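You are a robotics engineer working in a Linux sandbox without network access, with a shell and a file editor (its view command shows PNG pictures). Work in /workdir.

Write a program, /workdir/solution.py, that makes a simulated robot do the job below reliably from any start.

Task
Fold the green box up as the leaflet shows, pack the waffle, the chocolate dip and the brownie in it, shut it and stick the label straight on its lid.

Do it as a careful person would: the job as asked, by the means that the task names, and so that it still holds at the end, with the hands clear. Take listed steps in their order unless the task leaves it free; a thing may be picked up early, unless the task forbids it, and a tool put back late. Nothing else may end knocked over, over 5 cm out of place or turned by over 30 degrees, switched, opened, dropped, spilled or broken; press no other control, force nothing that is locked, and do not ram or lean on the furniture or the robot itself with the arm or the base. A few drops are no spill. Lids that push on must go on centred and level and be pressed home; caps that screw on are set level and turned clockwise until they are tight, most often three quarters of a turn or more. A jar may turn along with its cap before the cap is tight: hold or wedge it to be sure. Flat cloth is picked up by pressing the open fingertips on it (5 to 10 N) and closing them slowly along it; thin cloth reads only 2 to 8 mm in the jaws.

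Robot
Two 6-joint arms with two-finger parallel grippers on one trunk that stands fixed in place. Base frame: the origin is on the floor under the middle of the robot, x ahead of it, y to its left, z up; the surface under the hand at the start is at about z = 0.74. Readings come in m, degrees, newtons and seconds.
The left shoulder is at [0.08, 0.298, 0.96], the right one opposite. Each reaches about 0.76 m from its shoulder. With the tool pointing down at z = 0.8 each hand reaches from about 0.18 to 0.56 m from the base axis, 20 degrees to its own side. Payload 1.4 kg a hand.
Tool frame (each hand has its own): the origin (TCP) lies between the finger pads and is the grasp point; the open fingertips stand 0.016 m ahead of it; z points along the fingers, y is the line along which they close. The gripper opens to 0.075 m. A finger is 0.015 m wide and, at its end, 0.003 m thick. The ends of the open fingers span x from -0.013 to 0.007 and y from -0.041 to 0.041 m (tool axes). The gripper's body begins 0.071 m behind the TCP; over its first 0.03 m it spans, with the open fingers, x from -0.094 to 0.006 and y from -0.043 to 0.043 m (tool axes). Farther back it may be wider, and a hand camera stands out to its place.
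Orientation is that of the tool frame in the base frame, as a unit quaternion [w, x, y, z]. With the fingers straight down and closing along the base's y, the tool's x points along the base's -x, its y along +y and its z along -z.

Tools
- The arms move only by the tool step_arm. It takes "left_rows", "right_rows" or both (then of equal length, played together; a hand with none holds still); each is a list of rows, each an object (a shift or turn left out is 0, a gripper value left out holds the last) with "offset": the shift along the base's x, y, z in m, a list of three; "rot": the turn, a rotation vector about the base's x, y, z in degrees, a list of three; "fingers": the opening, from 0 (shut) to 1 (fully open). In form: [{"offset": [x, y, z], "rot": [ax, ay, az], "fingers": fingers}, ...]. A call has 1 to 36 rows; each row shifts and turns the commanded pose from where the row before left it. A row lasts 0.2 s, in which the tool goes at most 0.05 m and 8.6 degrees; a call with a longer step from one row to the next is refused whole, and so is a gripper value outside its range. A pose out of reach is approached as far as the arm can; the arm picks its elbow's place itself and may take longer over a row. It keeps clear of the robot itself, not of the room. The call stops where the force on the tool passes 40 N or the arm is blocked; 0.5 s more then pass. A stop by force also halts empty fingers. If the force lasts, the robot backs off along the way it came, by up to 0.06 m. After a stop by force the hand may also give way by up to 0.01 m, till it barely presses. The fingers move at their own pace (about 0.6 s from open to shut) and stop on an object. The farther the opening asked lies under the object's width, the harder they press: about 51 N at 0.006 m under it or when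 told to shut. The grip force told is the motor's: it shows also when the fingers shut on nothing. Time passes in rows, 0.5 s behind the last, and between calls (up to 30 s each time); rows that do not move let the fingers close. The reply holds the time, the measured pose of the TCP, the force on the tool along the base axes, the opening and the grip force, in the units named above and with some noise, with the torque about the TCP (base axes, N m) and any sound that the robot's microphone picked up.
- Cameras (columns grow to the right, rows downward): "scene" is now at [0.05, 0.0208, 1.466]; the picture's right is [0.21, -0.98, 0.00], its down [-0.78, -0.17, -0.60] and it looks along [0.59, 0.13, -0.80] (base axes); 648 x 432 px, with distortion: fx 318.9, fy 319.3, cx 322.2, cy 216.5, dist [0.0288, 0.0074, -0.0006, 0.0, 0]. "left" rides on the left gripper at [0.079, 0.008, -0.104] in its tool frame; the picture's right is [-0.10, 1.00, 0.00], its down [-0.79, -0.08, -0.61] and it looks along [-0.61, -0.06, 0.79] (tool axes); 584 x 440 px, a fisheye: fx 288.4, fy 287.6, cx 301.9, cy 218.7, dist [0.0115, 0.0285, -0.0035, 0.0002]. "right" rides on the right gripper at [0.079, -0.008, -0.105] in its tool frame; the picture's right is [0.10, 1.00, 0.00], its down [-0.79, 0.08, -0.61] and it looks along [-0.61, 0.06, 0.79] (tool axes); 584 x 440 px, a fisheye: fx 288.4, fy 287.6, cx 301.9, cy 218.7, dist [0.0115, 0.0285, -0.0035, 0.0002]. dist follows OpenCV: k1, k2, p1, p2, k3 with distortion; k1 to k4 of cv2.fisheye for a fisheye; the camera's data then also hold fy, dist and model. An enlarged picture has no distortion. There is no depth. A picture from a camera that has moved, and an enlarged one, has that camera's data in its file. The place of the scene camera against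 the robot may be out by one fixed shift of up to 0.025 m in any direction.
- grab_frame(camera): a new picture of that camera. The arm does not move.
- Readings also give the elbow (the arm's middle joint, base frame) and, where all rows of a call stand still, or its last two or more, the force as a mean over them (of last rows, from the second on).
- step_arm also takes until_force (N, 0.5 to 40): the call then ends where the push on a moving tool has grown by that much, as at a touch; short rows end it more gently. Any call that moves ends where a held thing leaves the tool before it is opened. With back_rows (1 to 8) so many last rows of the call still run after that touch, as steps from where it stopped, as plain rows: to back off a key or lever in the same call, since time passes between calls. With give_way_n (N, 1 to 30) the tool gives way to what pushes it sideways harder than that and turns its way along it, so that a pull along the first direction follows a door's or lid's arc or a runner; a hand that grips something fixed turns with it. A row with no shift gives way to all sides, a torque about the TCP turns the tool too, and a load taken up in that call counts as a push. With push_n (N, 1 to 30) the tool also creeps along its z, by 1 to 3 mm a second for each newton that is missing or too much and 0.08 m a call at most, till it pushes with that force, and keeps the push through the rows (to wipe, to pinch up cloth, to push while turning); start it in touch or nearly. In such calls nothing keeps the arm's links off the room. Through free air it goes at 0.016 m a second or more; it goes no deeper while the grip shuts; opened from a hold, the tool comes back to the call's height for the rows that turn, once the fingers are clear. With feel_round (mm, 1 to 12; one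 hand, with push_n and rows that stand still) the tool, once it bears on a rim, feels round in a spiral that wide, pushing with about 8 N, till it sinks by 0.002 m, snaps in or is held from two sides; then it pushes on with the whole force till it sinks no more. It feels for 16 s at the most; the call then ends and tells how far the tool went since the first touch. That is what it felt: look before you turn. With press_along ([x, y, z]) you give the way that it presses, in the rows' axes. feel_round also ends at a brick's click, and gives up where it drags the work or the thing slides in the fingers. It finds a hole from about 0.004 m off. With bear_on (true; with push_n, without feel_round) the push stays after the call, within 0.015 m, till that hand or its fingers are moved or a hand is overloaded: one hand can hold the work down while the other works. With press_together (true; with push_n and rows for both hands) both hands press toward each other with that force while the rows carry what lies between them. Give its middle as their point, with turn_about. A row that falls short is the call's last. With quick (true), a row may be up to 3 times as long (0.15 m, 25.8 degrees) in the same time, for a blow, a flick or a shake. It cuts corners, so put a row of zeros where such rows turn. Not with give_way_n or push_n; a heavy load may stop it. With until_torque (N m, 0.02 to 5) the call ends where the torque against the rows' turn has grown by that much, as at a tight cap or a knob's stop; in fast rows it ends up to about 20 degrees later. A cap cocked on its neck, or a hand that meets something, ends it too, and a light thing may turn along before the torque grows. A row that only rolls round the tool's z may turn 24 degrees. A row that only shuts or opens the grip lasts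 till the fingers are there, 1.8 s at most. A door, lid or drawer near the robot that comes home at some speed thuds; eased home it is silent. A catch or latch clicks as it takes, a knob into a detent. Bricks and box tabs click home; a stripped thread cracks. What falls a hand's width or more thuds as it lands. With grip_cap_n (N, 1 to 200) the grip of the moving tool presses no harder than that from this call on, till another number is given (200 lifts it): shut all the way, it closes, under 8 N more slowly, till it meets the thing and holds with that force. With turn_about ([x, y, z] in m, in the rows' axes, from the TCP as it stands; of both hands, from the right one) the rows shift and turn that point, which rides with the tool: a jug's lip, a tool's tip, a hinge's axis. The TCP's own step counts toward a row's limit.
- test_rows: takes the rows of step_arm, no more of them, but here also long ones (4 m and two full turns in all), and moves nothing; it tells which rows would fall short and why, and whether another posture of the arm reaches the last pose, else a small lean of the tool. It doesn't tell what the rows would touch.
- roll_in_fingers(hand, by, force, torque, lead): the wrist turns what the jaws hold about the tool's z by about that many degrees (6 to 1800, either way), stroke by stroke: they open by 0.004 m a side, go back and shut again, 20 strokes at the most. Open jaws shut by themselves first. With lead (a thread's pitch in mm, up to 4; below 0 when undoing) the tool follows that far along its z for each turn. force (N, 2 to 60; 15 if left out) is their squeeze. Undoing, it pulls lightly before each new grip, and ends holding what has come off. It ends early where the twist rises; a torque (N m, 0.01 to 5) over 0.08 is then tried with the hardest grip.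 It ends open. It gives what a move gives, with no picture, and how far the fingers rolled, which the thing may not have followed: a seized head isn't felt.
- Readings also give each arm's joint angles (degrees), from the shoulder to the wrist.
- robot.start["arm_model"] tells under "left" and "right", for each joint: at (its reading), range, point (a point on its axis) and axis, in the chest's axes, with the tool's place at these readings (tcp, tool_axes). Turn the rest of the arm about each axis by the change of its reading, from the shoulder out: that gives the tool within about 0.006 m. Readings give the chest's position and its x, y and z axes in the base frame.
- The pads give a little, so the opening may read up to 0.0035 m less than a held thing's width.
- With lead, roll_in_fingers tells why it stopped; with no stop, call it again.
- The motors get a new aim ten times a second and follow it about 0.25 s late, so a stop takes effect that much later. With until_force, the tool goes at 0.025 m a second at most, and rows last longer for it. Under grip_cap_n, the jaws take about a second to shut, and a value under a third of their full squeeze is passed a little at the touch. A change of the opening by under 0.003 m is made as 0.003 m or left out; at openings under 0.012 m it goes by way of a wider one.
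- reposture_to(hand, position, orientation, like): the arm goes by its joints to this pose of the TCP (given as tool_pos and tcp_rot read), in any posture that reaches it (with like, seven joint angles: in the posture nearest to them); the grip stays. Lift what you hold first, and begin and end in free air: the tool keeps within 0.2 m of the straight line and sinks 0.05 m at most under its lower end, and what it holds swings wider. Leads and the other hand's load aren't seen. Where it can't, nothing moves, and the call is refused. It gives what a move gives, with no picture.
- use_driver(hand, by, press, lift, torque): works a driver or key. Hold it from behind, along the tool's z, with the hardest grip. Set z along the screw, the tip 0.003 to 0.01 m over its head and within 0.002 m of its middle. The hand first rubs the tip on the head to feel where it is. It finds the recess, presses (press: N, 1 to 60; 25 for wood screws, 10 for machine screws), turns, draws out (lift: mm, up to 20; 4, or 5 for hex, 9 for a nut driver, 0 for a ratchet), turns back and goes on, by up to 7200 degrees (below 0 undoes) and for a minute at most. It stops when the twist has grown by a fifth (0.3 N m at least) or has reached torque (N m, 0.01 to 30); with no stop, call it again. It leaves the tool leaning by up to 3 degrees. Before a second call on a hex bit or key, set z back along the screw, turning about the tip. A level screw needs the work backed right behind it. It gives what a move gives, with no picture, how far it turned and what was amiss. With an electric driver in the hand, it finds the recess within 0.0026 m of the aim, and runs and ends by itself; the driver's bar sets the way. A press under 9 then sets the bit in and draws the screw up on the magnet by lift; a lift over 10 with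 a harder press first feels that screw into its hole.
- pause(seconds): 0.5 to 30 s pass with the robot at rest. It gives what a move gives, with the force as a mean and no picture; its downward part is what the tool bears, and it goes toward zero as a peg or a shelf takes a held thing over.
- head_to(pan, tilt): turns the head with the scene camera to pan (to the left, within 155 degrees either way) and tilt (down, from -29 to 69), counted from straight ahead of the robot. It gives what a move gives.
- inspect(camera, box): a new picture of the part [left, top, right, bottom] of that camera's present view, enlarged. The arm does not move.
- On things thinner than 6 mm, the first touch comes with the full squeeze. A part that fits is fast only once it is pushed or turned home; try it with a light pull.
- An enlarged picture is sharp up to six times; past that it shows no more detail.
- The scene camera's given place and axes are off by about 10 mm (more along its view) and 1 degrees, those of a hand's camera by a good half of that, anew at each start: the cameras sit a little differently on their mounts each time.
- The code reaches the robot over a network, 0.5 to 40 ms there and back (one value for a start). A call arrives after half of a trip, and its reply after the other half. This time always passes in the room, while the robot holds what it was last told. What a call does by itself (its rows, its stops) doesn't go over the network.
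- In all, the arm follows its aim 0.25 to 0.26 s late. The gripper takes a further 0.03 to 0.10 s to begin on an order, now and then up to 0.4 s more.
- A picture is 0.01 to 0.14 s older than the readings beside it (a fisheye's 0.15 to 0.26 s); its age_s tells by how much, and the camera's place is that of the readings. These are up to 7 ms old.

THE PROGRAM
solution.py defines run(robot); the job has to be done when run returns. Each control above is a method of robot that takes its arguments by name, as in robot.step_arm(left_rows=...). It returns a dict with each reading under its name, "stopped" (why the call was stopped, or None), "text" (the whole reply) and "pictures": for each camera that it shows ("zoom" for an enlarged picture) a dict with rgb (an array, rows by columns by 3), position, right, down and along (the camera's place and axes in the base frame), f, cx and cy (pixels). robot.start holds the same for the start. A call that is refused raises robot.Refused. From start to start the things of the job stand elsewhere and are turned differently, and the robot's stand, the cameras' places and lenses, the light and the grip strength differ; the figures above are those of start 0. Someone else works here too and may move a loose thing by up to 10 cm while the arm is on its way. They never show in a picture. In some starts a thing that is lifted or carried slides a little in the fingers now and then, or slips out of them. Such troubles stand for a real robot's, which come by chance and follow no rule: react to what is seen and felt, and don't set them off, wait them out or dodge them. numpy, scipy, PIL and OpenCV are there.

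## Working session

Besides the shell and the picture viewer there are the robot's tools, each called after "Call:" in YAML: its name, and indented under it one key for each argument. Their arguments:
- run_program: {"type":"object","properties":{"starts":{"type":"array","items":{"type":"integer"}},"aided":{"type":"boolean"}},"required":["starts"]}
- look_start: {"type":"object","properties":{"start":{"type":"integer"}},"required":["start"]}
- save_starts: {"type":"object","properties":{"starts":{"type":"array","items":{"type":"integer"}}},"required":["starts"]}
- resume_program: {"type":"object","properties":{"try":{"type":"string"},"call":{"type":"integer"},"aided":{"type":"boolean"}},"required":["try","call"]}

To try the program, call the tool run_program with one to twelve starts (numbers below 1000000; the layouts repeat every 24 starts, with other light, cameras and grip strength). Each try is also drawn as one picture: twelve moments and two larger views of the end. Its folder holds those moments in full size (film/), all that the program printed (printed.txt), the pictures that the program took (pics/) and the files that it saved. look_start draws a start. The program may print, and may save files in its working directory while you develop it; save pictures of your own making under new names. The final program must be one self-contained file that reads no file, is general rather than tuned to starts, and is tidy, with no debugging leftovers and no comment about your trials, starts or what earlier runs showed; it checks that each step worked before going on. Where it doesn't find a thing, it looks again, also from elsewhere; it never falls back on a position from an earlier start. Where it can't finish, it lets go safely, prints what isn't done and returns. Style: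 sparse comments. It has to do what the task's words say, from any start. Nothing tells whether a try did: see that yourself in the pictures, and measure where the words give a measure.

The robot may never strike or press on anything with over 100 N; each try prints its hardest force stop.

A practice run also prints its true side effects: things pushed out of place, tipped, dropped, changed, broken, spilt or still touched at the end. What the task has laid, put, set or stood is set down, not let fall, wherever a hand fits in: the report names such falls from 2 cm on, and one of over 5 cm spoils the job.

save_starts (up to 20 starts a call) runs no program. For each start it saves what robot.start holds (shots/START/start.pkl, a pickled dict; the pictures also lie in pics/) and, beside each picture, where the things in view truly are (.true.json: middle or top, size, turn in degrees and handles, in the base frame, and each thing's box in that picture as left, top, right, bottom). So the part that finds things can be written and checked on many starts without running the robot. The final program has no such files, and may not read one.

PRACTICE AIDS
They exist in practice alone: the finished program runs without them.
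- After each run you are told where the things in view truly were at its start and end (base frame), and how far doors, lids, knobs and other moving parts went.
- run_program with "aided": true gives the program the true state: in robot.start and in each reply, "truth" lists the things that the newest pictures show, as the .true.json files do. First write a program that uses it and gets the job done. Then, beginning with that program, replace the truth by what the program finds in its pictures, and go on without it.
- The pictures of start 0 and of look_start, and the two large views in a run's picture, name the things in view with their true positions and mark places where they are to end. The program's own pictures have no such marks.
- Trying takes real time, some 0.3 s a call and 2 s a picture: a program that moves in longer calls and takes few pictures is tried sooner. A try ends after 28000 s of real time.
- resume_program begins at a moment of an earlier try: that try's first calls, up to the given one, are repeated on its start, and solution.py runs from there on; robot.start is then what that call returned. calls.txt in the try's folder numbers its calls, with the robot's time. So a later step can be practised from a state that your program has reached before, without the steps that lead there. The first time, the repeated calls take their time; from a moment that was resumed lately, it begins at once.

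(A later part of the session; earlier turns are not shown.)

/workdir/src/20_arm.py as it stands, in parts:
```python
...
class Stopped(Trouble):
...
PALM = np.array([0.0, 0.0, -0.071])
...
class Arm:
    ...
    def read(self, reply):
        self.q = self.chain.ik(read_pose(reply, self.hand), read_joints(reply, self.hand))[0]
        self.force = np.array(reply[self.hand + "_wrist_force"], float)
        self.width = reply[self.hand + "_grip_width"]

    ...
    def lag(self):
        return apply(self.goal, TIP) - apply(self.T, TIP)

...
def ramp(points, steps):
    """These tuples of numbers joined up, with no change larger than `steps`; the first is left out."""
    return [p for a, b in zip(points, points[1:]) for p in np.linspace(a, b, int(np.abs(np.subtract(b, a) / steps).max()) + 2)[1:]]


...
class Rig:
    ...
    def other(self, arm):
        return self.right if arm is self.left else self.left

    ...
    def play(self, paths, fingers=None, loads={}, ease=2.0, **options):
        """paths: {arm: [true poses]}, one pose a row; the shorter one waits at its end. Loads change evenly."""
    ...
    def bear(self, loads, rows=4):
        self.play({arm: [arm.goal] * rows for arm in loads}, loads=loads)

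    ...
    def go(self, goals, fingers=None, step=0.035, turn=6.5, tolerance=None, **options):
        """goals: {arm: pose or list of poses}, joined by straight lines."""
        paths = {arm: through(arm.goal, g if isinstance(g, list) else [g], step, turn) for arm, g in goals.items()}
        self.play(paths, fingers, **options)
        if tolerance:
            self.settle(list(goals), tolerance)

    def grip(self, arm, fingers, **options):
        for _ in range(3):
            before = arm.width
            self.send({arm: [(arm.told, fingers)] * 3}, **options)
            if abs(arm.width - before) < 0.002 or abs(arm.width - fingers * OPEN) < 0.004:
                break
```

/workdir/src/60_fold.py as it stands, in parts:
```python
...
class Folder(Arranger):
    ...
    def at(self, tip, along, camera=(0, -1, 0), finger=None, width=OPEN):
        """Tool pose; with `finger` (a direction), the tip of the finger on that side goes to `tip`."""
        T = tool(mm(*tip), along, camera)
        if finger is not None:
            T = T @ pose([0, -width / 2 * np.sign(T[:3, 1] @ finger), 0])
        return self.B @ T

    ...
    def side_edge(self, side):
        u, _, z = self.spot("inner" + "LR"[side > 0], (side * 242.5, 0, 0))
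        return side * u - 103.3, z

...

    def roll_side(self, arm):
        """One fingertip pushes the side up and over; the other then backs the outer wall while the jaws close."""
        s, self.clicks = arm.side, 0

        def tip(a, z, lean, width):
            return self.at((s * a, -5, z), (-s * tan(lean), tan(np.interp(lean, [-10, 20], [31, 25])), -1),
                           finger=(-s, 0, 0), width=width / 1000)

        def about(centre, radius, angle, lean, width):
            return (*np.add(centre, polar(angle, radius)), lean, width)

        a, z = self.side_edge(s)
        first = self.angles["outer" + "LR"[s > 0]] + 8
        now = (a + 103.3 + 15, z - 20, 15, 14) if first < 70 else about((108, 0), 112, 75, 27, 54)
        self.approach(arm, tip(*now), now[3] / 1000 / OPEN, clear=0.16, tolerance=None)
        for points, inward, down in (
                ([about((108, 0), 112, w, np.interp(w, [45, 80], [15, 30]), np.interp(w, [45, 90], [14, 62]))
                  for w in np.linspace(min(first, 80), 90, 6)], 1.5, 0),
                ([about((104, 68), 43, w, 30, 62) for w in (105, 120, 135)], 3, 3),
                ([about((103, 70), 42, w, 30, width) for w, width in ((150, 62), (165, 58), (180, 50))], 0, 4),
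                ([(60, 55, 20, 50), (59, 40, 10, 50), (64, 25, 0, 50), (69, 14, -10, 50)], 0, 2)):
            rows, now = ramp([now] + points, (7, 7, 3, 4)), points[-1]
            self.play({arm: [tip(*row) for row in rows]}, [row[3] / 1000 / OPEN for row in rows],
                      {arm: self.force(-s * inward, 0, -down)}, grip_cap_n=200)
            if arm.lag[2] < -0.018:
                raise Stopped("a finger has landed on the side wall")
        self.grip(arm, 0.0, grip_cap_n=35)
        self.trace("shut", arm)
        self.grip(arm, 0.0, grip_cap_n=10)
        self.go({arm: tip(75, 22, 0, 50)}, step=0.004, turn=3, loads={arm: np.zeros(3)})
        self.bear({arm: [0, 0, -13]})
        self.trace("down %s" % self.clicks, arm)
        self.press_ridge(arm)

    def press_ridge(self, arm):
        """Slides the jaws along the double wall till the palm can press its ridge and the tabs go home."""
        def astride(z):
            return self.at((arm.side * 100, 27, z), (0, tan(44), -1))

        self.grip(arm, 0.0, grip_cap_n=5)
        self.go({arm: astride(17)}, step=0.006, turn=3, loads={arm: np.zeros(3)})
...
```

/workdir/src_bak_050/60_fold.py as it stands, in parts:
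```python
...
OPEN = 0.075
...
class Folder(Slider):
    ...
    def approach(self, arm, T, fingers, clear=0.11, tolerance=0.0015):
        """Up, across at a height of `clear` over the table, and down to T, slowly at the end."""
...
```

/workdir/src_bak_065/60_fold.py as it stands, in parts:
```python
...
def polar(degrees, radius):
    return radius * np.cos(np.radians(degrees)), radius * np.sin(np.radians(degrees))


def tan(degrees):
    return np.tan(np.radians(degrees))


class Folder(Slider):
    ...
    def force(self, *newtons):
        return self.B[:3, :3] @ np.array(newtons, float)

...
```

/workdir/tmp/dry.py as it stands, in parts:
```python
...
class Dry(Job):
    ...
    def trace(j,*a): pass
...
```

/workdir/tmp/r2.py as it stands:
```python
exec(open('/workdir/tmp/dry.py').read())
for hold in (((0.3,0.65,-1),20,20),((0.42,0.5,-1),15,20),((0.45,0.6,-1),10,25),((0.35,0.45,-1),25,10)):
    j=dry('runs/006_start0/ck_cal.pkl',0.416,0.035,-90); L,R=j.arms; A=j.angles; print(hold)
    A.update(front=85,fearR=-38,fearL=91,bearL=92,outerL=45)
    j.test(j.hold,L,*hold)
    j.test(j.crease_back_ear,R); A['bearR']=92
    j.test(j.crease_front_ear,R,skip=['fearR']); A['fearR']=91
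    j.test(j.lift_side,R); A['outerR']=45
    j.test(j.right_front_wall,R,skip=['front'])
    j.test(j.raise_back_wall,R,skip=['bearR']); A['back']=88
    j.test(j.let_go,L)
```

```bash
cd /workdir && cat tmp/lg.sh; for s in 0 2 6 9 13 19; do echo "== $s"; grep -E "look back|shut|down|leaned|palm|CKPT free|CKPT left|CKPT fold_right|CKPT lock|CKPT turned" runs/074_start$s/log.txt | cut -c1-230 | sed -e 's/box \[[^|]*|//' | head -14; done
```

```text
#!/bin/bash
# lg.sh RUN from-pattern [width]
sed -n "/$2/,\$p" /workdir/runs/$1*/log.txt | grep -v CKPT | sed 's/box \[[^]]*\] -\?[0-9]* tilt/t/' | cut -c1-${3:-230}
== 0
[60] set down w[466, 427, 749],128,t0 c[320, 573, 748],-28,t0 b[336, 398, 748],170,t0 l[402, -283, 815],-84,t0 l tip [-323.5  118.7    1.6] err [-0.9 -0.6  0.2] F [-0.  0.  2.] w48
[233] CKPT fold_right call 233
[251] look back [419.  81.] -94 F=92 B=75 feL=91? beL=94 oL=29? tL=28? iL=6? feR=91 beR=94 oR=32 tR=24 iR=5 wR=1
[256] look back bearR [412.  88.] -97 F=90 B=30? lid=-1? feL=91 beL=94? oL=28 tL=28 iL=6 feR=91? beR=94? oR=47? tR=24? iR=5 wR=1?
[281] look back [481.  44.] -106 F=92 B=92 lid=-1 feL=91? beL=94 oL=28? tL=28? iL=6? feR=91 beR=98 oR=31 tR=24 iR=5 wR=1
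[281] CKPT free call 281
== 2
[60] set down w[737, 215, 749],39,t0 c[371, 349, 749],-15,t0 b[619, 247, 748],58,t0 l[387, -423, 815],-121,t0 l tip [-407.6  -27.1    2.2] err [-0.7 -0.5  0.8] F [ 0. -0.  3.] w51
[235] CKPT fold_right call 235
[251] look back [413.  40.] -95 F=92 B=90 lid=-1 feL=92? beL=95 oL=30? tL=29? iL=4? feR=88 beR=97 oR=25 tR=28 iR=6 wR=1
[251] CKPT free call 251
[258] shut  feL=90 beL=90 oL=90 tL=68 iL=112 feR=86 beR=96 oR=25 tR=28 iR=6 l tip [-99.5  -7.5  13.6] err [-5.9 -2.5 -4.8] F [-6. -2.  7.] w15
[261] down 2  feL=90 beL=90 oL=90 tL=81 iL=100 feR=86 beR=96 oR=24 tR=28 iR=6 l tip [-96.9 -10.   13.2] err [ 3.1 -5.  -8.8] F [ 2.  1. 12.] w10
[263] leaned 2  feL=90 beL=90 oL=90 tL=90 iL=90 feR=84 beR=95 oR=19 tR=28 iR=6 l tip [-99.4   7.3  10.9] err [  0.6 -19.7  -6.1] F [-2. -8. 14.] w10
[264] palm 2  feL=90 beL=90 oL=90 tL=90 iL=90 feR=84 beR=95 oR=18 tR=28 iR=6 l tip [-98.7   7.7   8.4] err [  1.3 -19.3  -1.6] F [ -2. -10.  30.] w10
[271] CKPT left call 271
[278] shut  feL=90 beL=90 oL=90 tL=90 iL=90 feR=90 beR=90 oR=90 tR=68 iR=112 r tip [101.3  -0.8  19.9] err [7.7 4.2 1.6] F [ 7. -1.  7.] w16
[281] down 0  feL=90 beL=90 oL=90 tL=90 iL=90 feR=90 beR=90 oR=90 tR=76 iR=104 r tip [99.7 -5.6 18.6] err [-0.3 -0.6 -3.4] F [-0.  0. 13.] w9
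[283] leaned 0  feL=90 beL=90 oL=90 tL=90 iL=90 feR=90 beR=90 oR=90 tR=77 iR=103 r tip [99.5  8.9 18.2] err [ -0.5 -18.1   1.2] F [ 2. -7. 12.] w9
[284] palm 0  feL=90 beL=90 oL=90 tL=90 iL=90 feR=90 beR=90 oR=90 tR=79 iR=102 r tip [97.5 12.8 18.2] err [ -2.5 -14.2   8.2] F [  4. -12.  28.] w9
[285] palm 0  feL=90 beL=90 oL=90 tL=90 iL=90 feR=90 beR=90 oR=90 tR=79 iR=101 r tip [97.6 12.  15.3] err [ -2.4 -15.    5.3] F [  3. -12.  32.] w9
== 6
[260] CKPT fold_right call 260
[278] look back [420. 112.] -91 F=92 B=92 lid=-1 feL=92? beL=94 oL=31? tL=29? iL=4? feR=88 beR=97 oR=31 tR=28 iR=3 wR=1
[278] CKPT free call 278
[285] shut  feL=90 beL=90 oL=90 tL=63 iL=117 feR=87 beR=96 oR=31 tR=28 iR=3 l tip [-101.7   -4.    18.2] err [-8.   1.  -0.1] F [-6. -3.  6.] w16
[288] down 0  feL=90 beL=90 oL=90 tL=62 iL=118 feR=87 beR=96 oR=31 tR=28 iR=3 l tip [-100.3   -5.2   19.9] err [-0.3 -0.2 -2.1] F [ 1.  1. 16.] w9
[290] leaned 0  feL=90 beL=90 oL=90 tL=62 iL=118 feR=86 beR=96 oR=24 tR=28 iR=3 l tip [-100.    10.3   18.2] err [ -0.  -16.7   1.2] F [-2. -8. 17.] w9
[291] palm 0  feL=90 beL=90 oL=90 tL=62 iL=117 feR=86 beR=96 oR=22 tR=28 iR=3 l tip [-99.6  15.1  15.3] err [  0.4 -11.9   5.3] F [ -3. -14.  32.] w9
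[305] shut  feL=90 beL=94 oL=19 tL=65 iL=111 feR=84 beR=95 oR=19 tR=28 iR=2 l tip [-100.6  -12.8   14.9] err [-7.  -7.8 -3.5] F [-5. -5.  7.] w9
[308] down 0  feL=92 beL=94 oL=21 tL=65 iL=111 feR=84 beR=95 oR=18 tR=28 iR=2 l tip [-98.  -13.4  15.2] err [ 2.  -8.4 -6.8] F [ 1.  2. 12.] w3
[310] leaned 0  feL=90 beL=94 oL=11 tL=61 iL=111 feR=81 beR=94 oR=23 tR=27 iR=2 l tip [-99.8   1.6   8.7] err [  0.2 -25.4  -8.3] F [-2. -6. 12.] w3
[311] palm 0  feL=89 beL=94 oL=8 tL=60 iL=111 feR=80 beR=93 oR=19 tR=27 iR=2 l tip [-99.4   7.2   8. ] err [  0.6 -19.8  -2. ] F [-3. -7. 31.] w3
[325] shut  feL=90 beL=94 oL=16 tL=65 iL=111 feR=79 beR=92 oR=18 tR=27 iR=2 l tip [-101.   -16.2   13.3] err [ -7.4 -11.2  -5.1] F [-6. -3.  9.] w9
[328] down 0  feL=92 beL=94 oL=18 tL=66 iL=110 feR=79 beR=92 oR=16 tR=27 iR=2 l tip [-98.8 -15.9  13.2] err [  1.2 -10.9  -8.8] F [ 0.  3. 11.] w3
[330] leaned 0  feL=89 beL=94 oL=8 tL=62 iL=109 feR=78 beR=91 oR=13 tR=27 iR=2 l tip [-100.9    1.5    9.4] err [ -0.9 -25.5  -7.6] F [-1. -5. 12.] w3
== 9
[58] set down w[607, 253, 749],-78,t0 c[500, 401, 748],154,t0 b[363, 323, 748],-5,t1 l[546, -444, 815],-97,t0 l tip [-351.9  -13.6    1.1] err [-0.4 -0.6 -0.3] F [ 0. -3.  3.] w37
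[85] set down w[582, 302, 749],-78,t0 c[500, 401, 748],154,t0 b[363, 323, 748],-5,t0 l[546, -444, 815],-97,t0 l tip [-315.1  206.4    3.3] err [0.7 1.  0.2] F [-1.  6.  1.] w45
[250] CKPT fold_right call 250
[268] look back [424.  42.] -89 F=92 B=92 lid=-1 feL=92? beL=96 oL=33? tL=23? iL=7? feR=88 beR=99 oR=34 tR=22 iR=6 wR=1
[268] CKPT free call 268
[275] shut  feL=90 beL=90 oL=90 tL=60 iL=120 feR=88 beR=98 oR=34 tR=22 iR=6 l tip [-101.4   -1.4   17.9] err [-7.7  3.6 -0.4] F [-7. -3.  7.] w15
[278] down 0  feL=90 beL=90 oL=90 tL=61 iL=119 feR=88 beR=98 oR=34 tR=22 iR=6 l tip [-99.   -6.   16.4] err [ 1.  -1.  -5.6] F [ 2.  2. 11.] w9
[280] leaned 0  feL=90 beL=90 oL=90 tL=67 iL=112 feR=87 beR=98 oR=29 tR=22 iR=6 l tip [-101.8    6.5   11.3] err [ -1.8 -20.5  -5.7] F [-1. -6. 12.] w10
[281] palm 0  feL=90 beL=90 oL=90 tL=69 iL=111 feR=86 beR=98 oR=28 tR=22 iR=6 l tip [-101.3    9.     9.9] err [ -1.3 -18.   -0.1] F [-1. -8. 30.] w9
[282] palm 0  feL=90 beL=90 oL=90 tL=69 iL=111 feR=86 beR=98 oR=28 tR=22 iR=6 l tip [-100.7    9.1    9.1] err [ -0.7 -17.9  -0.9] F [-1. -7. 35.] w9
[296] shut  feL=90 beL=96 oL=23 tL=65 iL=113 feR=86 beR=98 oR=22 tR=22 iR=6 l tip [-100.3   -9.4   13.6] err [-6.7 -4.4 -4.8] F [-7. -4.  7.] w8
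[299] down 0  feL=91 beL=96 oL=24 tL=65 iL=113 feR=85 beR=98 oR=26 tR=22 iR=6 l tip [-97.3 -10.1  13.1] err [ 2.7 -5.1 -8.9] F [2. 2. 9.] w3
[301] leaned 0  feL=92 beL=96 oL=15 tL=62 iL=113 feR=83 beR=97 oR=26 tR=22 iR=6 l tip [-100.3    1.6    6.4] err [ -0.3 -25.4 -10.6] F [ 1. -5. 10.] w3
[302] palm 0  feL=92 beL=96 oL=15 tL=61 iL=113 feR=83 beR=97 oR=25 tR=22 iR=6 l tip [-99.1   4.6   6.7] err [  0.9 -22.4  -3.3] F [-1. -8. 32.] w3
== 13
[64] set down w[537, 402, 749],-91,t0 c[426, 381, 749],25,t0 b[736, 359, 748],-4,t0 l[440, -296, 815],-92,t0 l tip [245.9 295.8   1.9] err [ 1.  -1.1  0.5] F [ 4. -3.  0.] w51
[114] set down w[529, 429, 749],-92,t0 c[426, 381, 748],25,t0 b[736, 359, 748],-4,t0 l[440, -296, 815],-92,t0 l tip [ 21.8 390.1   1.5] err [1.1 0.6 0.1] F [-6. -0.  1.] w46
[333] CKPT fold_right call 333
[351] look back [437.  53.] -87 F=92 B=89 lid=-1 feL=92? beL=94 oL=26? tL=32? feR=88 beR=100 oR=31 tR=24 iR=4 wR=1
[351] CKPT free call 351
[358] shut  feL=90 beL=90 oL=90 tL=70 iL=110 feR=86 beR=99 oR=28 tR=24 iR=4 l tip [-100.8   -8.2   17.9] err [-7.2 -3.2 -0.5] F [-5. -3.  7.] w16
[361] down 0  feL=90 beL=90 oL=90 tL=76 iL=104 feR=86 beR=99 oR=27 tR=24 iR=4 l tip [-98.9  -9.8  17.9] err [ 1.1 -4.8 -4.1] F [ 1.  3. 11.] w9
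[363] leaned 0  feL=90 beL=90 oL=90 tL=79 iL=101 feR=84 beR=99 oR=15 tR=24 wR=1 l tip [-99.8   9.2  16.4] err [  0.2 -17.8  -0.6] F [-2. -8. 12.] w9
[364] palm 2  feL=90 beL=90 oL=90 tL=80 iL=101 feR=83 beR=98 oR=14 tR=24 wR=1 l tip [-98.2  13.5  14.4] err [  1.8 -13.5   4.4] F [-2. -9. 27.] w9
[365] palm 2  feL=90 beL=90 oL=90 tL=80 iL=101 feR=82 beR=97 oR=14 tR=24 wR=1 l tip [-98.9  12.5   9.6] err [  1.1 -14.5  -0.4] F [-1. -8. 28.] w10
[366] palm 2  feL=90 beL=90 oL=90 tL=80 iL=100 feR=82 beR=97 oR=14 tR=24 iR=4 l tip [-99.6  10.7   7.8] err [  0.4 -16.3  -2.2] F [-3. -8. 35.] w9
[373] CKPT left call 373
[380] shut  feL=90 beL=90 oL=90 tL=80 iL=100 feR=90 beR=90 oR=90 tR=69 iR=111 r tip [99.3 -0.3 18.8] err [5.7 4.7 0.4] F [ 8. -4.  6.] w16
[383] down 2  feL=90 beL=90 oL=90 tL=80 iL=100 feR=90 beR=90 oR=90 tR=80 iR=100 r tip [98.1 -8.3 10. ] err [ -1.9  -3.3 -12. ] F [-3.  2.  7.] w10
== 19
[60] set down w[627, 272, 749],133,t0 c[480, 375, 749],62,t1 b[396, 412, 748],42,t0 l[522, -446, 815],-98,t0 l tip [-410.4 -195.2    2. ] err [-0.3  0.3  0.6] F [ 3. -4.  2.] w51
[237] CKPT fold_right call 237
[254] look back [421.  41.] -93 F=92 B=92 lid=-1 feL=92? beL=95 oL=34? tL=28? iL=7? feR=89 beR=98 oR=34 tR=24 iR=6 wR=1
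[254] CKPT free call 254
[261] shut  feL=90 beL=90 oL=90 tL=58 iL=121 feR=87 beR=97 oR=32 tR=24 iR=6 l tip [-94.9   1.1  23.6] err [-1.3  6.1  5.3] F [-6. -3.  7.] w16
[264] down 0  feL=90 beL=90 oL=90 tL=60 iL=120 feR=87 beR=97 oR=32 tR=24 iR=6 l tip [-92.5  -4.3  22.9] err [7.5 0.7 0.9] F [ 1.  2. 16.] w9
[266] leaned 0  feL=90 beL=90 oL=90 tL=60 iL=119 feR=87 beR=96 oR=32 tR=24 iR=6 l tip [-95.4   1.   21.3] err [  4.6 -26.    4.3] F [ -1. -10.  27.] w9
[280] shut  feL=90 beL=90 oL=90 tL=60 iL=120 feR=86 beR=97 oR=32 tR=24 iR=5 l tip [-103.   -13.3    8.4] err [-9.4 -8.3 -9.9] F [-6. -5.  6.] w17
[283] down 0  feL=90 beL=90 oL=90 tL=60 iL=119 feR=86 beR=97 oR=32 tR=24 iR=5 l tip [-99.7 -13.3  10.3] err [  0.3  -8.3 -11.7] F [ 1.  1. 16.] w9
[285] leaned 0  feL=90 beL=90 oL=90 tL=61 iL=119 feR=81 beR=94 oR=32 tR=24 iR=5 l tip [-102.9    2.8    8.7] err [ -2.9 -24.2  -8.3] F [-2. -8. 14.] w9
[286] palm 0  feL=90 beL=90 oL=90 tL=61 iL=118 feR=81 beR=93 oR=32 tR=24 iR=5 l tip [-103.5    3.5    5.9] err [ -3.5 -23.5  -4.1] F [ -3. -13.  33.] w9
[300] shut  feL=90 beL=90 oL=90 tL=58 iL=121 feR=80 beR=93 oR=32 tR=24 iR=5 l tip [-103.4  -13.     8.6] err [-9.8 -8.  -9.7] F [-6. -4.  5.] w17
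[303] down 0  feL=90 beL=90 oL=90 tL=60 iL=119 feR=80 beR=93 oR=32 tR=24 iR=5 l tip [-100.2  -12.7    9.9] err [ -0.2  -7.7 -12.1] F [ 0.  0. 16.] w9
[305] leaned 0  feL=90 beL=90 oL=90 tL=65 iL=114 feR=79 beR=92 oR=32 tR=24 iR=5 l tip [-101.5    0.    12. ] err [ -1.5 -27.   -5. ] F [-3. -7. 15.] w10
```

```bash
cd /workdir; cat exp/r2.py; cat tmp/mv.py; cat tmp/t7.py
```

```text
def experiment(j):
    L,R=j.arms; j.attempt=0
    try:
        j.look(); j.lock_sides()
    except Trouble as e: note('TROUBLE',e)
    snap(j,'end',TALL,arms=[])
exec(open('/workdir/tmp/off.py').read())
run,a,b=sys.argv[1],int(sys.argv[2]),int(sys.argv[3]); d=glob.glob('runs/%s*'%run)[0]
j=load(d+'/ck_end.pkl'); M=pickle.load(open(d+'/moves.pkl','rb'))
vs=sorted(glob.glob(d+'/v*.pkl')); v=[f for f in vs if int(os.path.basename(f)[1:4])<=a]; B=pickle.load(open(v[-1],'rb'))['B'] if v else j.B
for m in M:
    if len(m)>8 and a<=m[8]<=b:
        arm=j.left if m[0]=='left' else j.right; arm.way=m[7]; arm.strain=m[10]
        q=arm.chain.ik(m[2],m[3])[0]; T=inv(B)@arm.true_pose(q); G=inv(B)@m[9]
        tips=[apply(T,TIP+[0,s*m[11]/2,0])*1000 for s in (-1,1)]
        print(m[8],m[0][0],'tips',*np.round(tips,1)[:1+(m[11]>0.01)],'lag',np.round((apply(G,TIP)-apply(T,TIP))*1000,1),'F',np.round(B[:3,:3].T@m[4]),'q',np.round(np.degrees(q)).astype(int),m[12])
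exec(open('/workdir/tmp/dry.py').read())
for y in (.05,.15):
    j=fresh(.422,y); L,R=j.arms; j.angles.update(bearL=92,bearR=92,fearL=91,fearR=91,front=88,outerL=33,outerR=33,topL=20,topR=20); j.warn=3
    j.do('hold',L)
    j.do('raise_back_wall',R,back=90); j.go({L: L.goal @ pose([0, 0, -0.12])}); j.do('park',[L],check=('x',)); j.hwarn=4; j.do('roll_side',L)
    j.do('release',R,.017,.07); j.do('park',[R],check=('x',)); j.do('roll_side',R)
```

```bash
cd /workdir && python3 tmp/mv.py 074_start6 279 286 | cut -c1-220; echo; python3 tmp/mv.py 074_start2 252 259 | cut -c1-220;  echo; python3 tmp/mv.py 074_start19 255 262 | cut -c1-220; cat tmp/dry.py
```

```text
279 l tips [-208.    -7.7   77.4] [-221.4   -7.7   73.8] lag [-0.6  2.7  1.1] F [-0.  0.  1.] q [-14  18 121  19  68  -8] 
280 l tips [-107.4   -6.7  112. ] [-161.4   -6.7   80.8] lag [-0.4  1.7  0.1] F [-2.  3. -0.] q [ -8  18 120  21  56   3] iL=8 tL=43
281 l tips [-72.2  -7.9  96.6] [-126.2   -8.    65.4] lag [-1.2  2.9  1.9] F [-4.  0.  4.] q [ -2  19 123  14  59  10] iL=14 tL=57 oL=78 wL=-4
282 l tips [-69.6  -7.1  70.8] [-113.7   -8.2   46.9] lag [ 9.   2.7 -1.3] F [-4. -1. 10.] q [  0  22 125   8  61  12] tL=80 iL=18 oL=81
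283 l tips [-64.4  -5.4  13.9] [-113.6   -4.9   21.7] lag [-4.6  0.2  0.6] F [ 0. -3.  3.] q [ 21  26 128   0 105  13] iL=98 oL=88 feL=90 tL=52 beL=90
284 l tips [-94.1  -3.9  16.8] [-109.3   -4.5   19.8] lag [ 8.1 -0.8  0.1] F [-5. -4.  8.] q [ 20  26 128   0 108  14] oL=90 iL=117 tL=63
285 l tips [-94.   -3.8  16.8] [-109.3   -4.3   19.7] lag [ 8.  -1.   0.1] F [-6. -3.  6.] q [ 20  26 128   0 107  14] 
286 l tips [-93.9  -3.7  16.8] [-109.4   -4.3   19.8] lag [ 8.1 -1.   0.1] F [-5. -3.  4.] q [ 20  26 128   0 108  14] 

252 l tips [-212.6   -9.1   73. ] [-226.1   -9.1   69.4] lag [1.8 4.1 3.5] F [-0. -0.  2.] q [ -1  18 122  15  73  -3] 
253 l tips [-108.    -6.8  108.7] [-162.1   -6.5   77.5] lag [0.2 1.6 3.4] F [-2.  2.  0.] q [  5  19 120  15  61   9] iL=8 tL=43 oL=68
254 l tips [-66.9 -10.   94.9] [-120.3   -9.4   62.2] lag [-6.8  4.7  4.3] F [-1.  0.  3.] q [ 12  21 122   9  62  16] tL=53 iL=11 oL=86
255 l tips [-63.8 -10.4  69.4] [-108.2  -10.7   43.7] lag [3.4 5.5 1. ] F [-4. -1. 11.] q [ 14  24 124   4  65  18] tL=79 iL=16
256 l tips [-60.8  -9.4   8.9] [-110.4   -8.2   15.7] lag [-8.   3.8  6. ] F [-1. -2.  2.] q [ 33  30 121   3 108  17] iL=51 oL=90 feR=86 tL=98
257 l tips [-92.2  -7.3  12.3] [-107.    -7.9   14.8] lag [6.  2.6 4.8] F [-5. -3.  9.] q [ 32  30 121   5 111  19] iL=112 feL=90 tL=68 beL=90
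258 l tips [-92.2  -7.2  12.4] [-106.9   -7.8   14.8] lag [5.9 2.5 4.8] F [-6. -2.  7.] q [ 32  30 121   5 111  20] 
259 l tips [-92.1  -7.1  12.3] [-107.1   -7.7   14.8] lag [5.9 2.4 4.8] F [-4. -2.  4.] q [ 32  30 121   5 111  19] 

255 l tips [-201.6   -9.8   81.7] [-215.2   -9.8   78.2] lag [-0.1  4.8  1.7] F [-0.  0.  1.] q [  0  18 121  17  76   3] 
256 l tips [-106.6   -8.3  113.4] [-159.9   -8.    82.5] lag [-1.6  3.2 -1.4] F [-1.  0.  1.] q [  5  20 119  17  64  14] iL=10 tL=39
257 l tips [-72.5  -8.8  96.9] [-125.5   -8.9   65.8] lag [-1.5  3.8  1.6] F [-3.  1.  3.] q [ 11  22 120  11  66  20] tL=56 iL=16 oL=78 wL=-4
258 l tips [-67.9  -8.2  72. ] [-111.9   -9.1   47.4] lag [ 7.3  3.6 -2.2] F [-4. -2.  9.] q [ 13  25 122   6  68  22] tL=78 iL=24 oL=80
259 l tips [-54.4   4.9  24.9] [-104.2    5.3   30.9] lag [-14.3 -10.1  -9.6] F [ 0. -1.  3.] q [ 33  31 116   7 111  22] iL=111 feL=90 oL=88 beR=97 feR=87 tL=35 oR=32 beL=90
260 l tips [-87.2   1.2  22.2] [-102.8    1.1   25.2] lag [ 1.3 -6.1 -5.4] F [-6. -2.  8.] q [ 32  32 116   8 114  21] iL=122 oL=90 tL=58
261 l tips [-87.1   1.1  22.1] [-102.7    1.1   25.1] lag [ 1.3 -6.1 -5.3] F [-6. -3.  7.] q [ 32  32 116   8 114  21] 
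262 l tips [-87.    1.   22.2] [-102.8    1.    25.2] lag [ 1.3 -6.  -5.4] F [-3. -1.  4.] q [ 32  32 116   8 114  21] tL=59
exec(open('/workdir/tmp/off.py').read())
def note(*a): pass
OWN=[n for n in PANELS for _ in FACES[n]]
class Dry(Job):
    hull=(99,)
    def trace(j,*a): pass
    def mark(j,*a): pass
    def look(j,*a): pass
    def trace_route(j,arm,n,spare,rooms):
        if n or spare<0: print('     route',arm.hand,'via',n,'spare %.0f'%(spare*1000),'least %.0f'%(rooms.min()*1000))
    def send(j,commands,**o):
        for arm,c in commands.items():
            arm.told=c[-1][0]; arm.q=arm.aim.copy()
            if c[-1][1] is not None: arm.fingers=c[-1][1]; arm.width=c[-1][1]*OPEN
        j.rows+=len(c); return True
    def settle(j,*a,**k): pass
    def play(j,paths,fingers=None,loads={},**o):
        n=max(map(len,paths.values())); qs={a:a.aim for a in j.arms}; tree=cKDTree(box_points(j.B,j.angles))
        for k in range(n):
            for a,p in paths.items():
                T=p[min(k,len(p)-1)]; q,c=a.comfort(T,qs[a]); qs[a]=q
                lim=np.degrees(np.minimum(q-a.chain.low,a.chain.high-q)); _,miss=a.solve(T,q)
                if lim.min()<j.lim[0]: j.lim=(round(lim.min()),a.hand[0],int(lim.argmin()+1),round(miss*1000,1))
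                j.body=min(j.body,round(body_gap(a,q)))
                if k%2==0:
                    c_,r_=a.hull(q); d_,i_=tree.query(c_); d_=(d_-r_)*1000; d_[10:18]=99
                    if d_.min()<getattr(j,'hwarn',-99): print('     hull',round(d_.min()),int(d_.argmin()),OWN[i_[d_.argmin()]],'row',j.rows,k,np.round(apply(inv(j.B)@T,TIP)*1000))
                    if d_.min()<j.hull[0]: j.hull=(round(d_.min()),a.hand[0],int(d_.argmin()),OWN[i_[d_.argmin()]])
                if j.check and k%2==0:
                    for w in clearance(T,a.width/2,j.B,j.angles,3,j.check).split(', '):
                        if w: j.hits.add(a.hand[0]+':'+w.split(' ')[0])
            g=round(arms_gap(j.left,qs[j.left],j.right,qs[j.right])); j.between=min(j.between,g)
            if g<getattr(j,'warn',-99): print('     gap',g,'row',j.rows,k,n,[np.round(apply(inv(j.B)@p[min(k,len(p)-1)],TIP)*1000) for p in paths.values()],which(j,qs))
        return Rig.play(j,paths,fingers,loads,**o)
    def do(j,name,*args,check=None,**after):
        j.rows,j.lim,j.body,j.between,j.check,j.hits=0,(99,),99,99,check,set()
        j.hull=(99,)
        try: getattr(j,name)(*args); e=''
        except Trouble as t: e=str(t)
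        print('  %-20s rows %3d lim %s body %d arms %d hull %s %s %s'%(name,j.rows,j.lim,j.body,j.between,j.hull,e,' '.join(sorted(j.hits)))); j.angles.update(after)
def fresh(x,y,ck='runs/069_start4/ck_arrange.pkl'):
    j=restore(Dry,None,open(ck,'rb').read()); j.B=pose([x,y,TABLE+CARD],rz(-90)); j.attempt=0; j.angles={n:0.0 for n in CREASES}
    j.rows,j.lim,j.body,j.between,j.check,j.hits=0,(99,),99,99,None,set(); j.park(); return j
ERECT=dict(front=90,back=90,**{k+s:v for s in 'LR' for k,v in dict(fear=90,bear=90,outer=90,top=80,inner=100).items()})
def fold(j):
    L,R=j.arms
    j.do('hold',R); j.do('crease_back_ear',L,bearL=92); j.do('park',[L]); j.do('lift_front_ear',L,fearL=12); j.do('park',[L])
    j.do('lift_front_wall',L,front=24,fearL=29); j.do('park',[L]); j.do('flatten_front_ear',L,front=17,fearL=10); j.do('park',[L])
    j.do('overbend_front_wall',L,front=84,fearL=-37,fearR=-37); j.do('park',[L]); j.do('crease_front_ear',L,fearL=91,front=81); j.do('park',[L])
    j.do('lift_side',L,outerL=33,topL=17); j.do('park',[L]); j.do('let_go',R); j.do('park',[R]); j.do('hold',L)
    j.do('crease_back_ear',R,bearR=92); j.do('park',[R]); j.do('crease_front_ear',R,fearR=91,front=66); j.do('park',[R]); j.do('lift_side',R,outerR=33,topR=17); j.do('park',[R])
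    j.do('right_front_wall',R,front=86); j.do('park',[R]); j.do('raise_back_wall',R,back=89); j.go({L: L.goal @ pose([0, 0, -0.12])}); j.do('park',[L],check=('x',)); j.do('roll_side',L)
    j.do('release',R,.017,.07); j.do('park',[R],check=('x',)); j.do('roll_side',R)
def lid(j):
    L,R=j.arms; j.angles.update(ERECT); X=('x',)
    j.do('hold_side',L); j.do('swing_wing',R,wingR=55); j.do('park',[R],check=X); j.do('squeeze_wing',R,wingR=88); j.do('park',[R],check=X); j.do('release',L); j.do('park',[L],check=X)
    j.do('hold_side',R); j.do('swing_wing',L,wingL=55); j.do('park',[L],check=X); j.do('squeeze_wing',L,wingL=88); j.do('park',[L],check=X)
    j.do('swing_tuck',L,tuck=83); j.do('release',R); j.do('clasp_lid',R); j.do('park',[L],check=X); j.do('lower_lid',R,lid=90); j.do('park',[R],check=X); j.do('press_lid',R)

def which(j,qs):
    r=np.array([17,5,15,16,8,14,31,10,34,46,51])[GRP]
    D=np.linalg.norm(spheres(j.left,qs[j.left])[:,None]-spheres(j.right,qs[j.right])[None],axis=-1)*1000-r[:,None]-r[None]
    return np.unravel_index(D.argmin(),D.shape)
```

```bash
cd /workdir && cp -r src src_bak_074 && python3 - <<'E'
import re
p='src/60_fold.py'; s=open(p).read()
a=s.index('    def roll_side(self, arm):')
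s=s[:a]+'''    def roll_side(self, arm):
        """One fingertip pushes the side up and over; the other keeps the outer wall upright while the flap goes in."""
        s, c, holder = arm.side, "LR"[arm.side > 0], self.other(arm)
        hold, self.clicks = holder.load * [0, 0, 1], 0

        def tip(a, z, lean, width):
            return self.at((s * a, 18, z), (-s * tan(lean), tan(36), -1), finger=(-s, 0, 0), width=width / 1000)

        def about(centre, radius, angle, lean, width):
            return (*np.add(centre, polar(angle, radius)), lean, width)

        def backing(wall):
            return about(np.add((103.3, 0), polar(wall, 52)), 70, 135, 45, 70)

        first = self.angles["outer" + c]
        if self.angles["top" + c] + self.angles["inner" + c] < 80:
            a, z = self.side_edge(s)
            now = (a + 103.3 + 15, z - 20, 15, 14) if first < 62 else about((108, 0), 112, 75, 27, 54)
            stages = [([about((108, 0), 112, w, np.interp(w, [45, 80], [15, 30]), np.interp(w, [45, 90], [14, 62]))
                        for w in np.linspace(min(first + 8, 80), 90, 6)], 1.5, 0),
                      ([about((104, 68), 43, w, lean, 62) for w, lean in ((105, 34), (120, 40), (135, 45))], 3, 2)]
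        else:
            now = backing(first - 18)
            stages = [([backing(w) for w in np.linspace(first - 10, 84, 5)], 5, 0)]
        stages += [([(66, 91, 45, 54)], 8, 2), ([(62, 81, 38, 54), (60.5, 70, 30, 51)], 7, 4),
                   ([(58, 55, 20, 50), (56, 40, 10, 50), (56, 26, 0, 50), (64, 16, -10, 50)], 3, 3)]
        self.approach(arm, tip(*now), now[3] / 1000 / OPEN, clear=0.16, tolerance=None)
        for points, inward, down in stages:
            rows, now = ramp([now] + points, (7, 7, 3, 4)), points[-1]
            self.play({arm: [tip(*row) for row in rows]}, [row[3] / 1000 / OPEN for row in rows],
                      {arm: self.force(-s * inward, 0, -down), holder: hold + self.force(0.5 * s * inward, 0, 0)}, grip_cap_n=200)
            if arm.lag[2] < -0.018:
                raise Stopped("a finger has landed on the side wall")
        self.bear({arm: [0, 0, -2], holder: hold}, 2)
        self.grip(arm, 0.0, grip_cap_n=35)
        self.trace("shut", arm)
        self.grip(arm, 0.0, grip_cap_n=10)
        self.go({arm: tip(75, 22, 0, 50)}, step=0.004, turn=3, loads={arm: np.zeros(3)})
        self.bear({arm: [0, 0, -13]})
        self.trace("down %s" % self.clicks, arm)
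        self.press_ridge(arm)

    def press_ridge(self, arm):
        """Leans the jaws along the double wall till the palm presses its ridge and the tabs go home."""
        def astride(z):
            return self.at((arm.side * 100, 30, z), (0, tan(45), -1))

        self.grip(arm, 0.0, grip_cap_n=5)
        self.go({arm: astride(17)}, step=0.006, turn=3, loads={arm: np.zeros(3)})
        self.trace("leaned %s" % self.clicks, arm)
        arm.contact = PALM
        for newtons in (12, 19, 25, 30):
            self.go({arm: [astride(10)] * 3}, step=0.003, loads={arm: [0, 0, -newtons]})
            self.trace("palm %s" % self.clicks, arm)
            if arm.force[2] > 30:
                break
        self.play({arm: [arm.T] * 3}, loads={arm: [0, 0, -12]})
        self.grip(arm, 0.0, grip_cap_n=30)
'''
open(p,'w').write(s)
E
python3 tmp/t7.py 2>&1 | tail -40
```

```text
  hold                 rows  28 lim (8, 'l', 4, np.float64(0.0)) body 61 arms 99 hull (8, 'l', 5, 'fearL')  
  raise_back_wall      rows  56 lim (8, 'r', 4, np.float64(0.0)) body 81 arms 8 hull (21, 'r', 8, 'front')  
  park                 rows  12 lim (8, 'l', 4, np.float64(0.0)) body 46 arms 48 hull (79, 'l', 0, 'tuck')  
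  roll_side            rows 108 lim (8, 'l', 4, np.float64(0.0)) body 85 arms 6 hull (9, 'l', 20, 'tuck')  
  release              rows   8 lim (58, 'r', 5, np.float64(0.0)) body 81 arms 51 hull (20, 'r', 1, 'lid')  
  park                 rows  14 lim (8, 'r', 4, np.float64(0.0)) body 45 arms 75 hull (65, 'r', 1, 'tuck')  
  roll_side            rows 110 lim (8, 'r', 4, np.float64(0.0)) body 72 arms 27 hull (12, 'r', 1, 'wingR')  
  hold                 rows  26 lim (8, 'l', 4, np.float64(0.0)) body 72 arms 99 hull (7, 'l', 5, 'fearL')  
  raise_back_wall      rows  59 lim (8, 'r', 4, np.float64(0.0)) body 69 arms 13 hull (22, 'r', 8, 'front')  
  park                 rows  10 lim (8, 'l', 4, np.float64(0.0)) body 57 arms 44 hull (79, 'l', 0, 'tuck')  
  roll_side            rows 108 lim (8, 'l', 4, np.float64(0.0)) body 99 arms 11 hull (4, 'l', 20, 'tuck')  
  release              rows   9 lim (51, 'r', 4, np.float64(0.0)) body 80 arms 57 hull (21, 'r', 1, 'lid')  
  park                 rows  17 lim (8, 'r', 4, np.float64(0.0)) body 43 arms 76 hull (65, 'r', 1, 'tuck')  
  roll_side            rows 113 lim (8, 'r', 4, np.float64(0.0)) body 61 arms 32 hull (13, 'r', 1, 'wingR')  
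```

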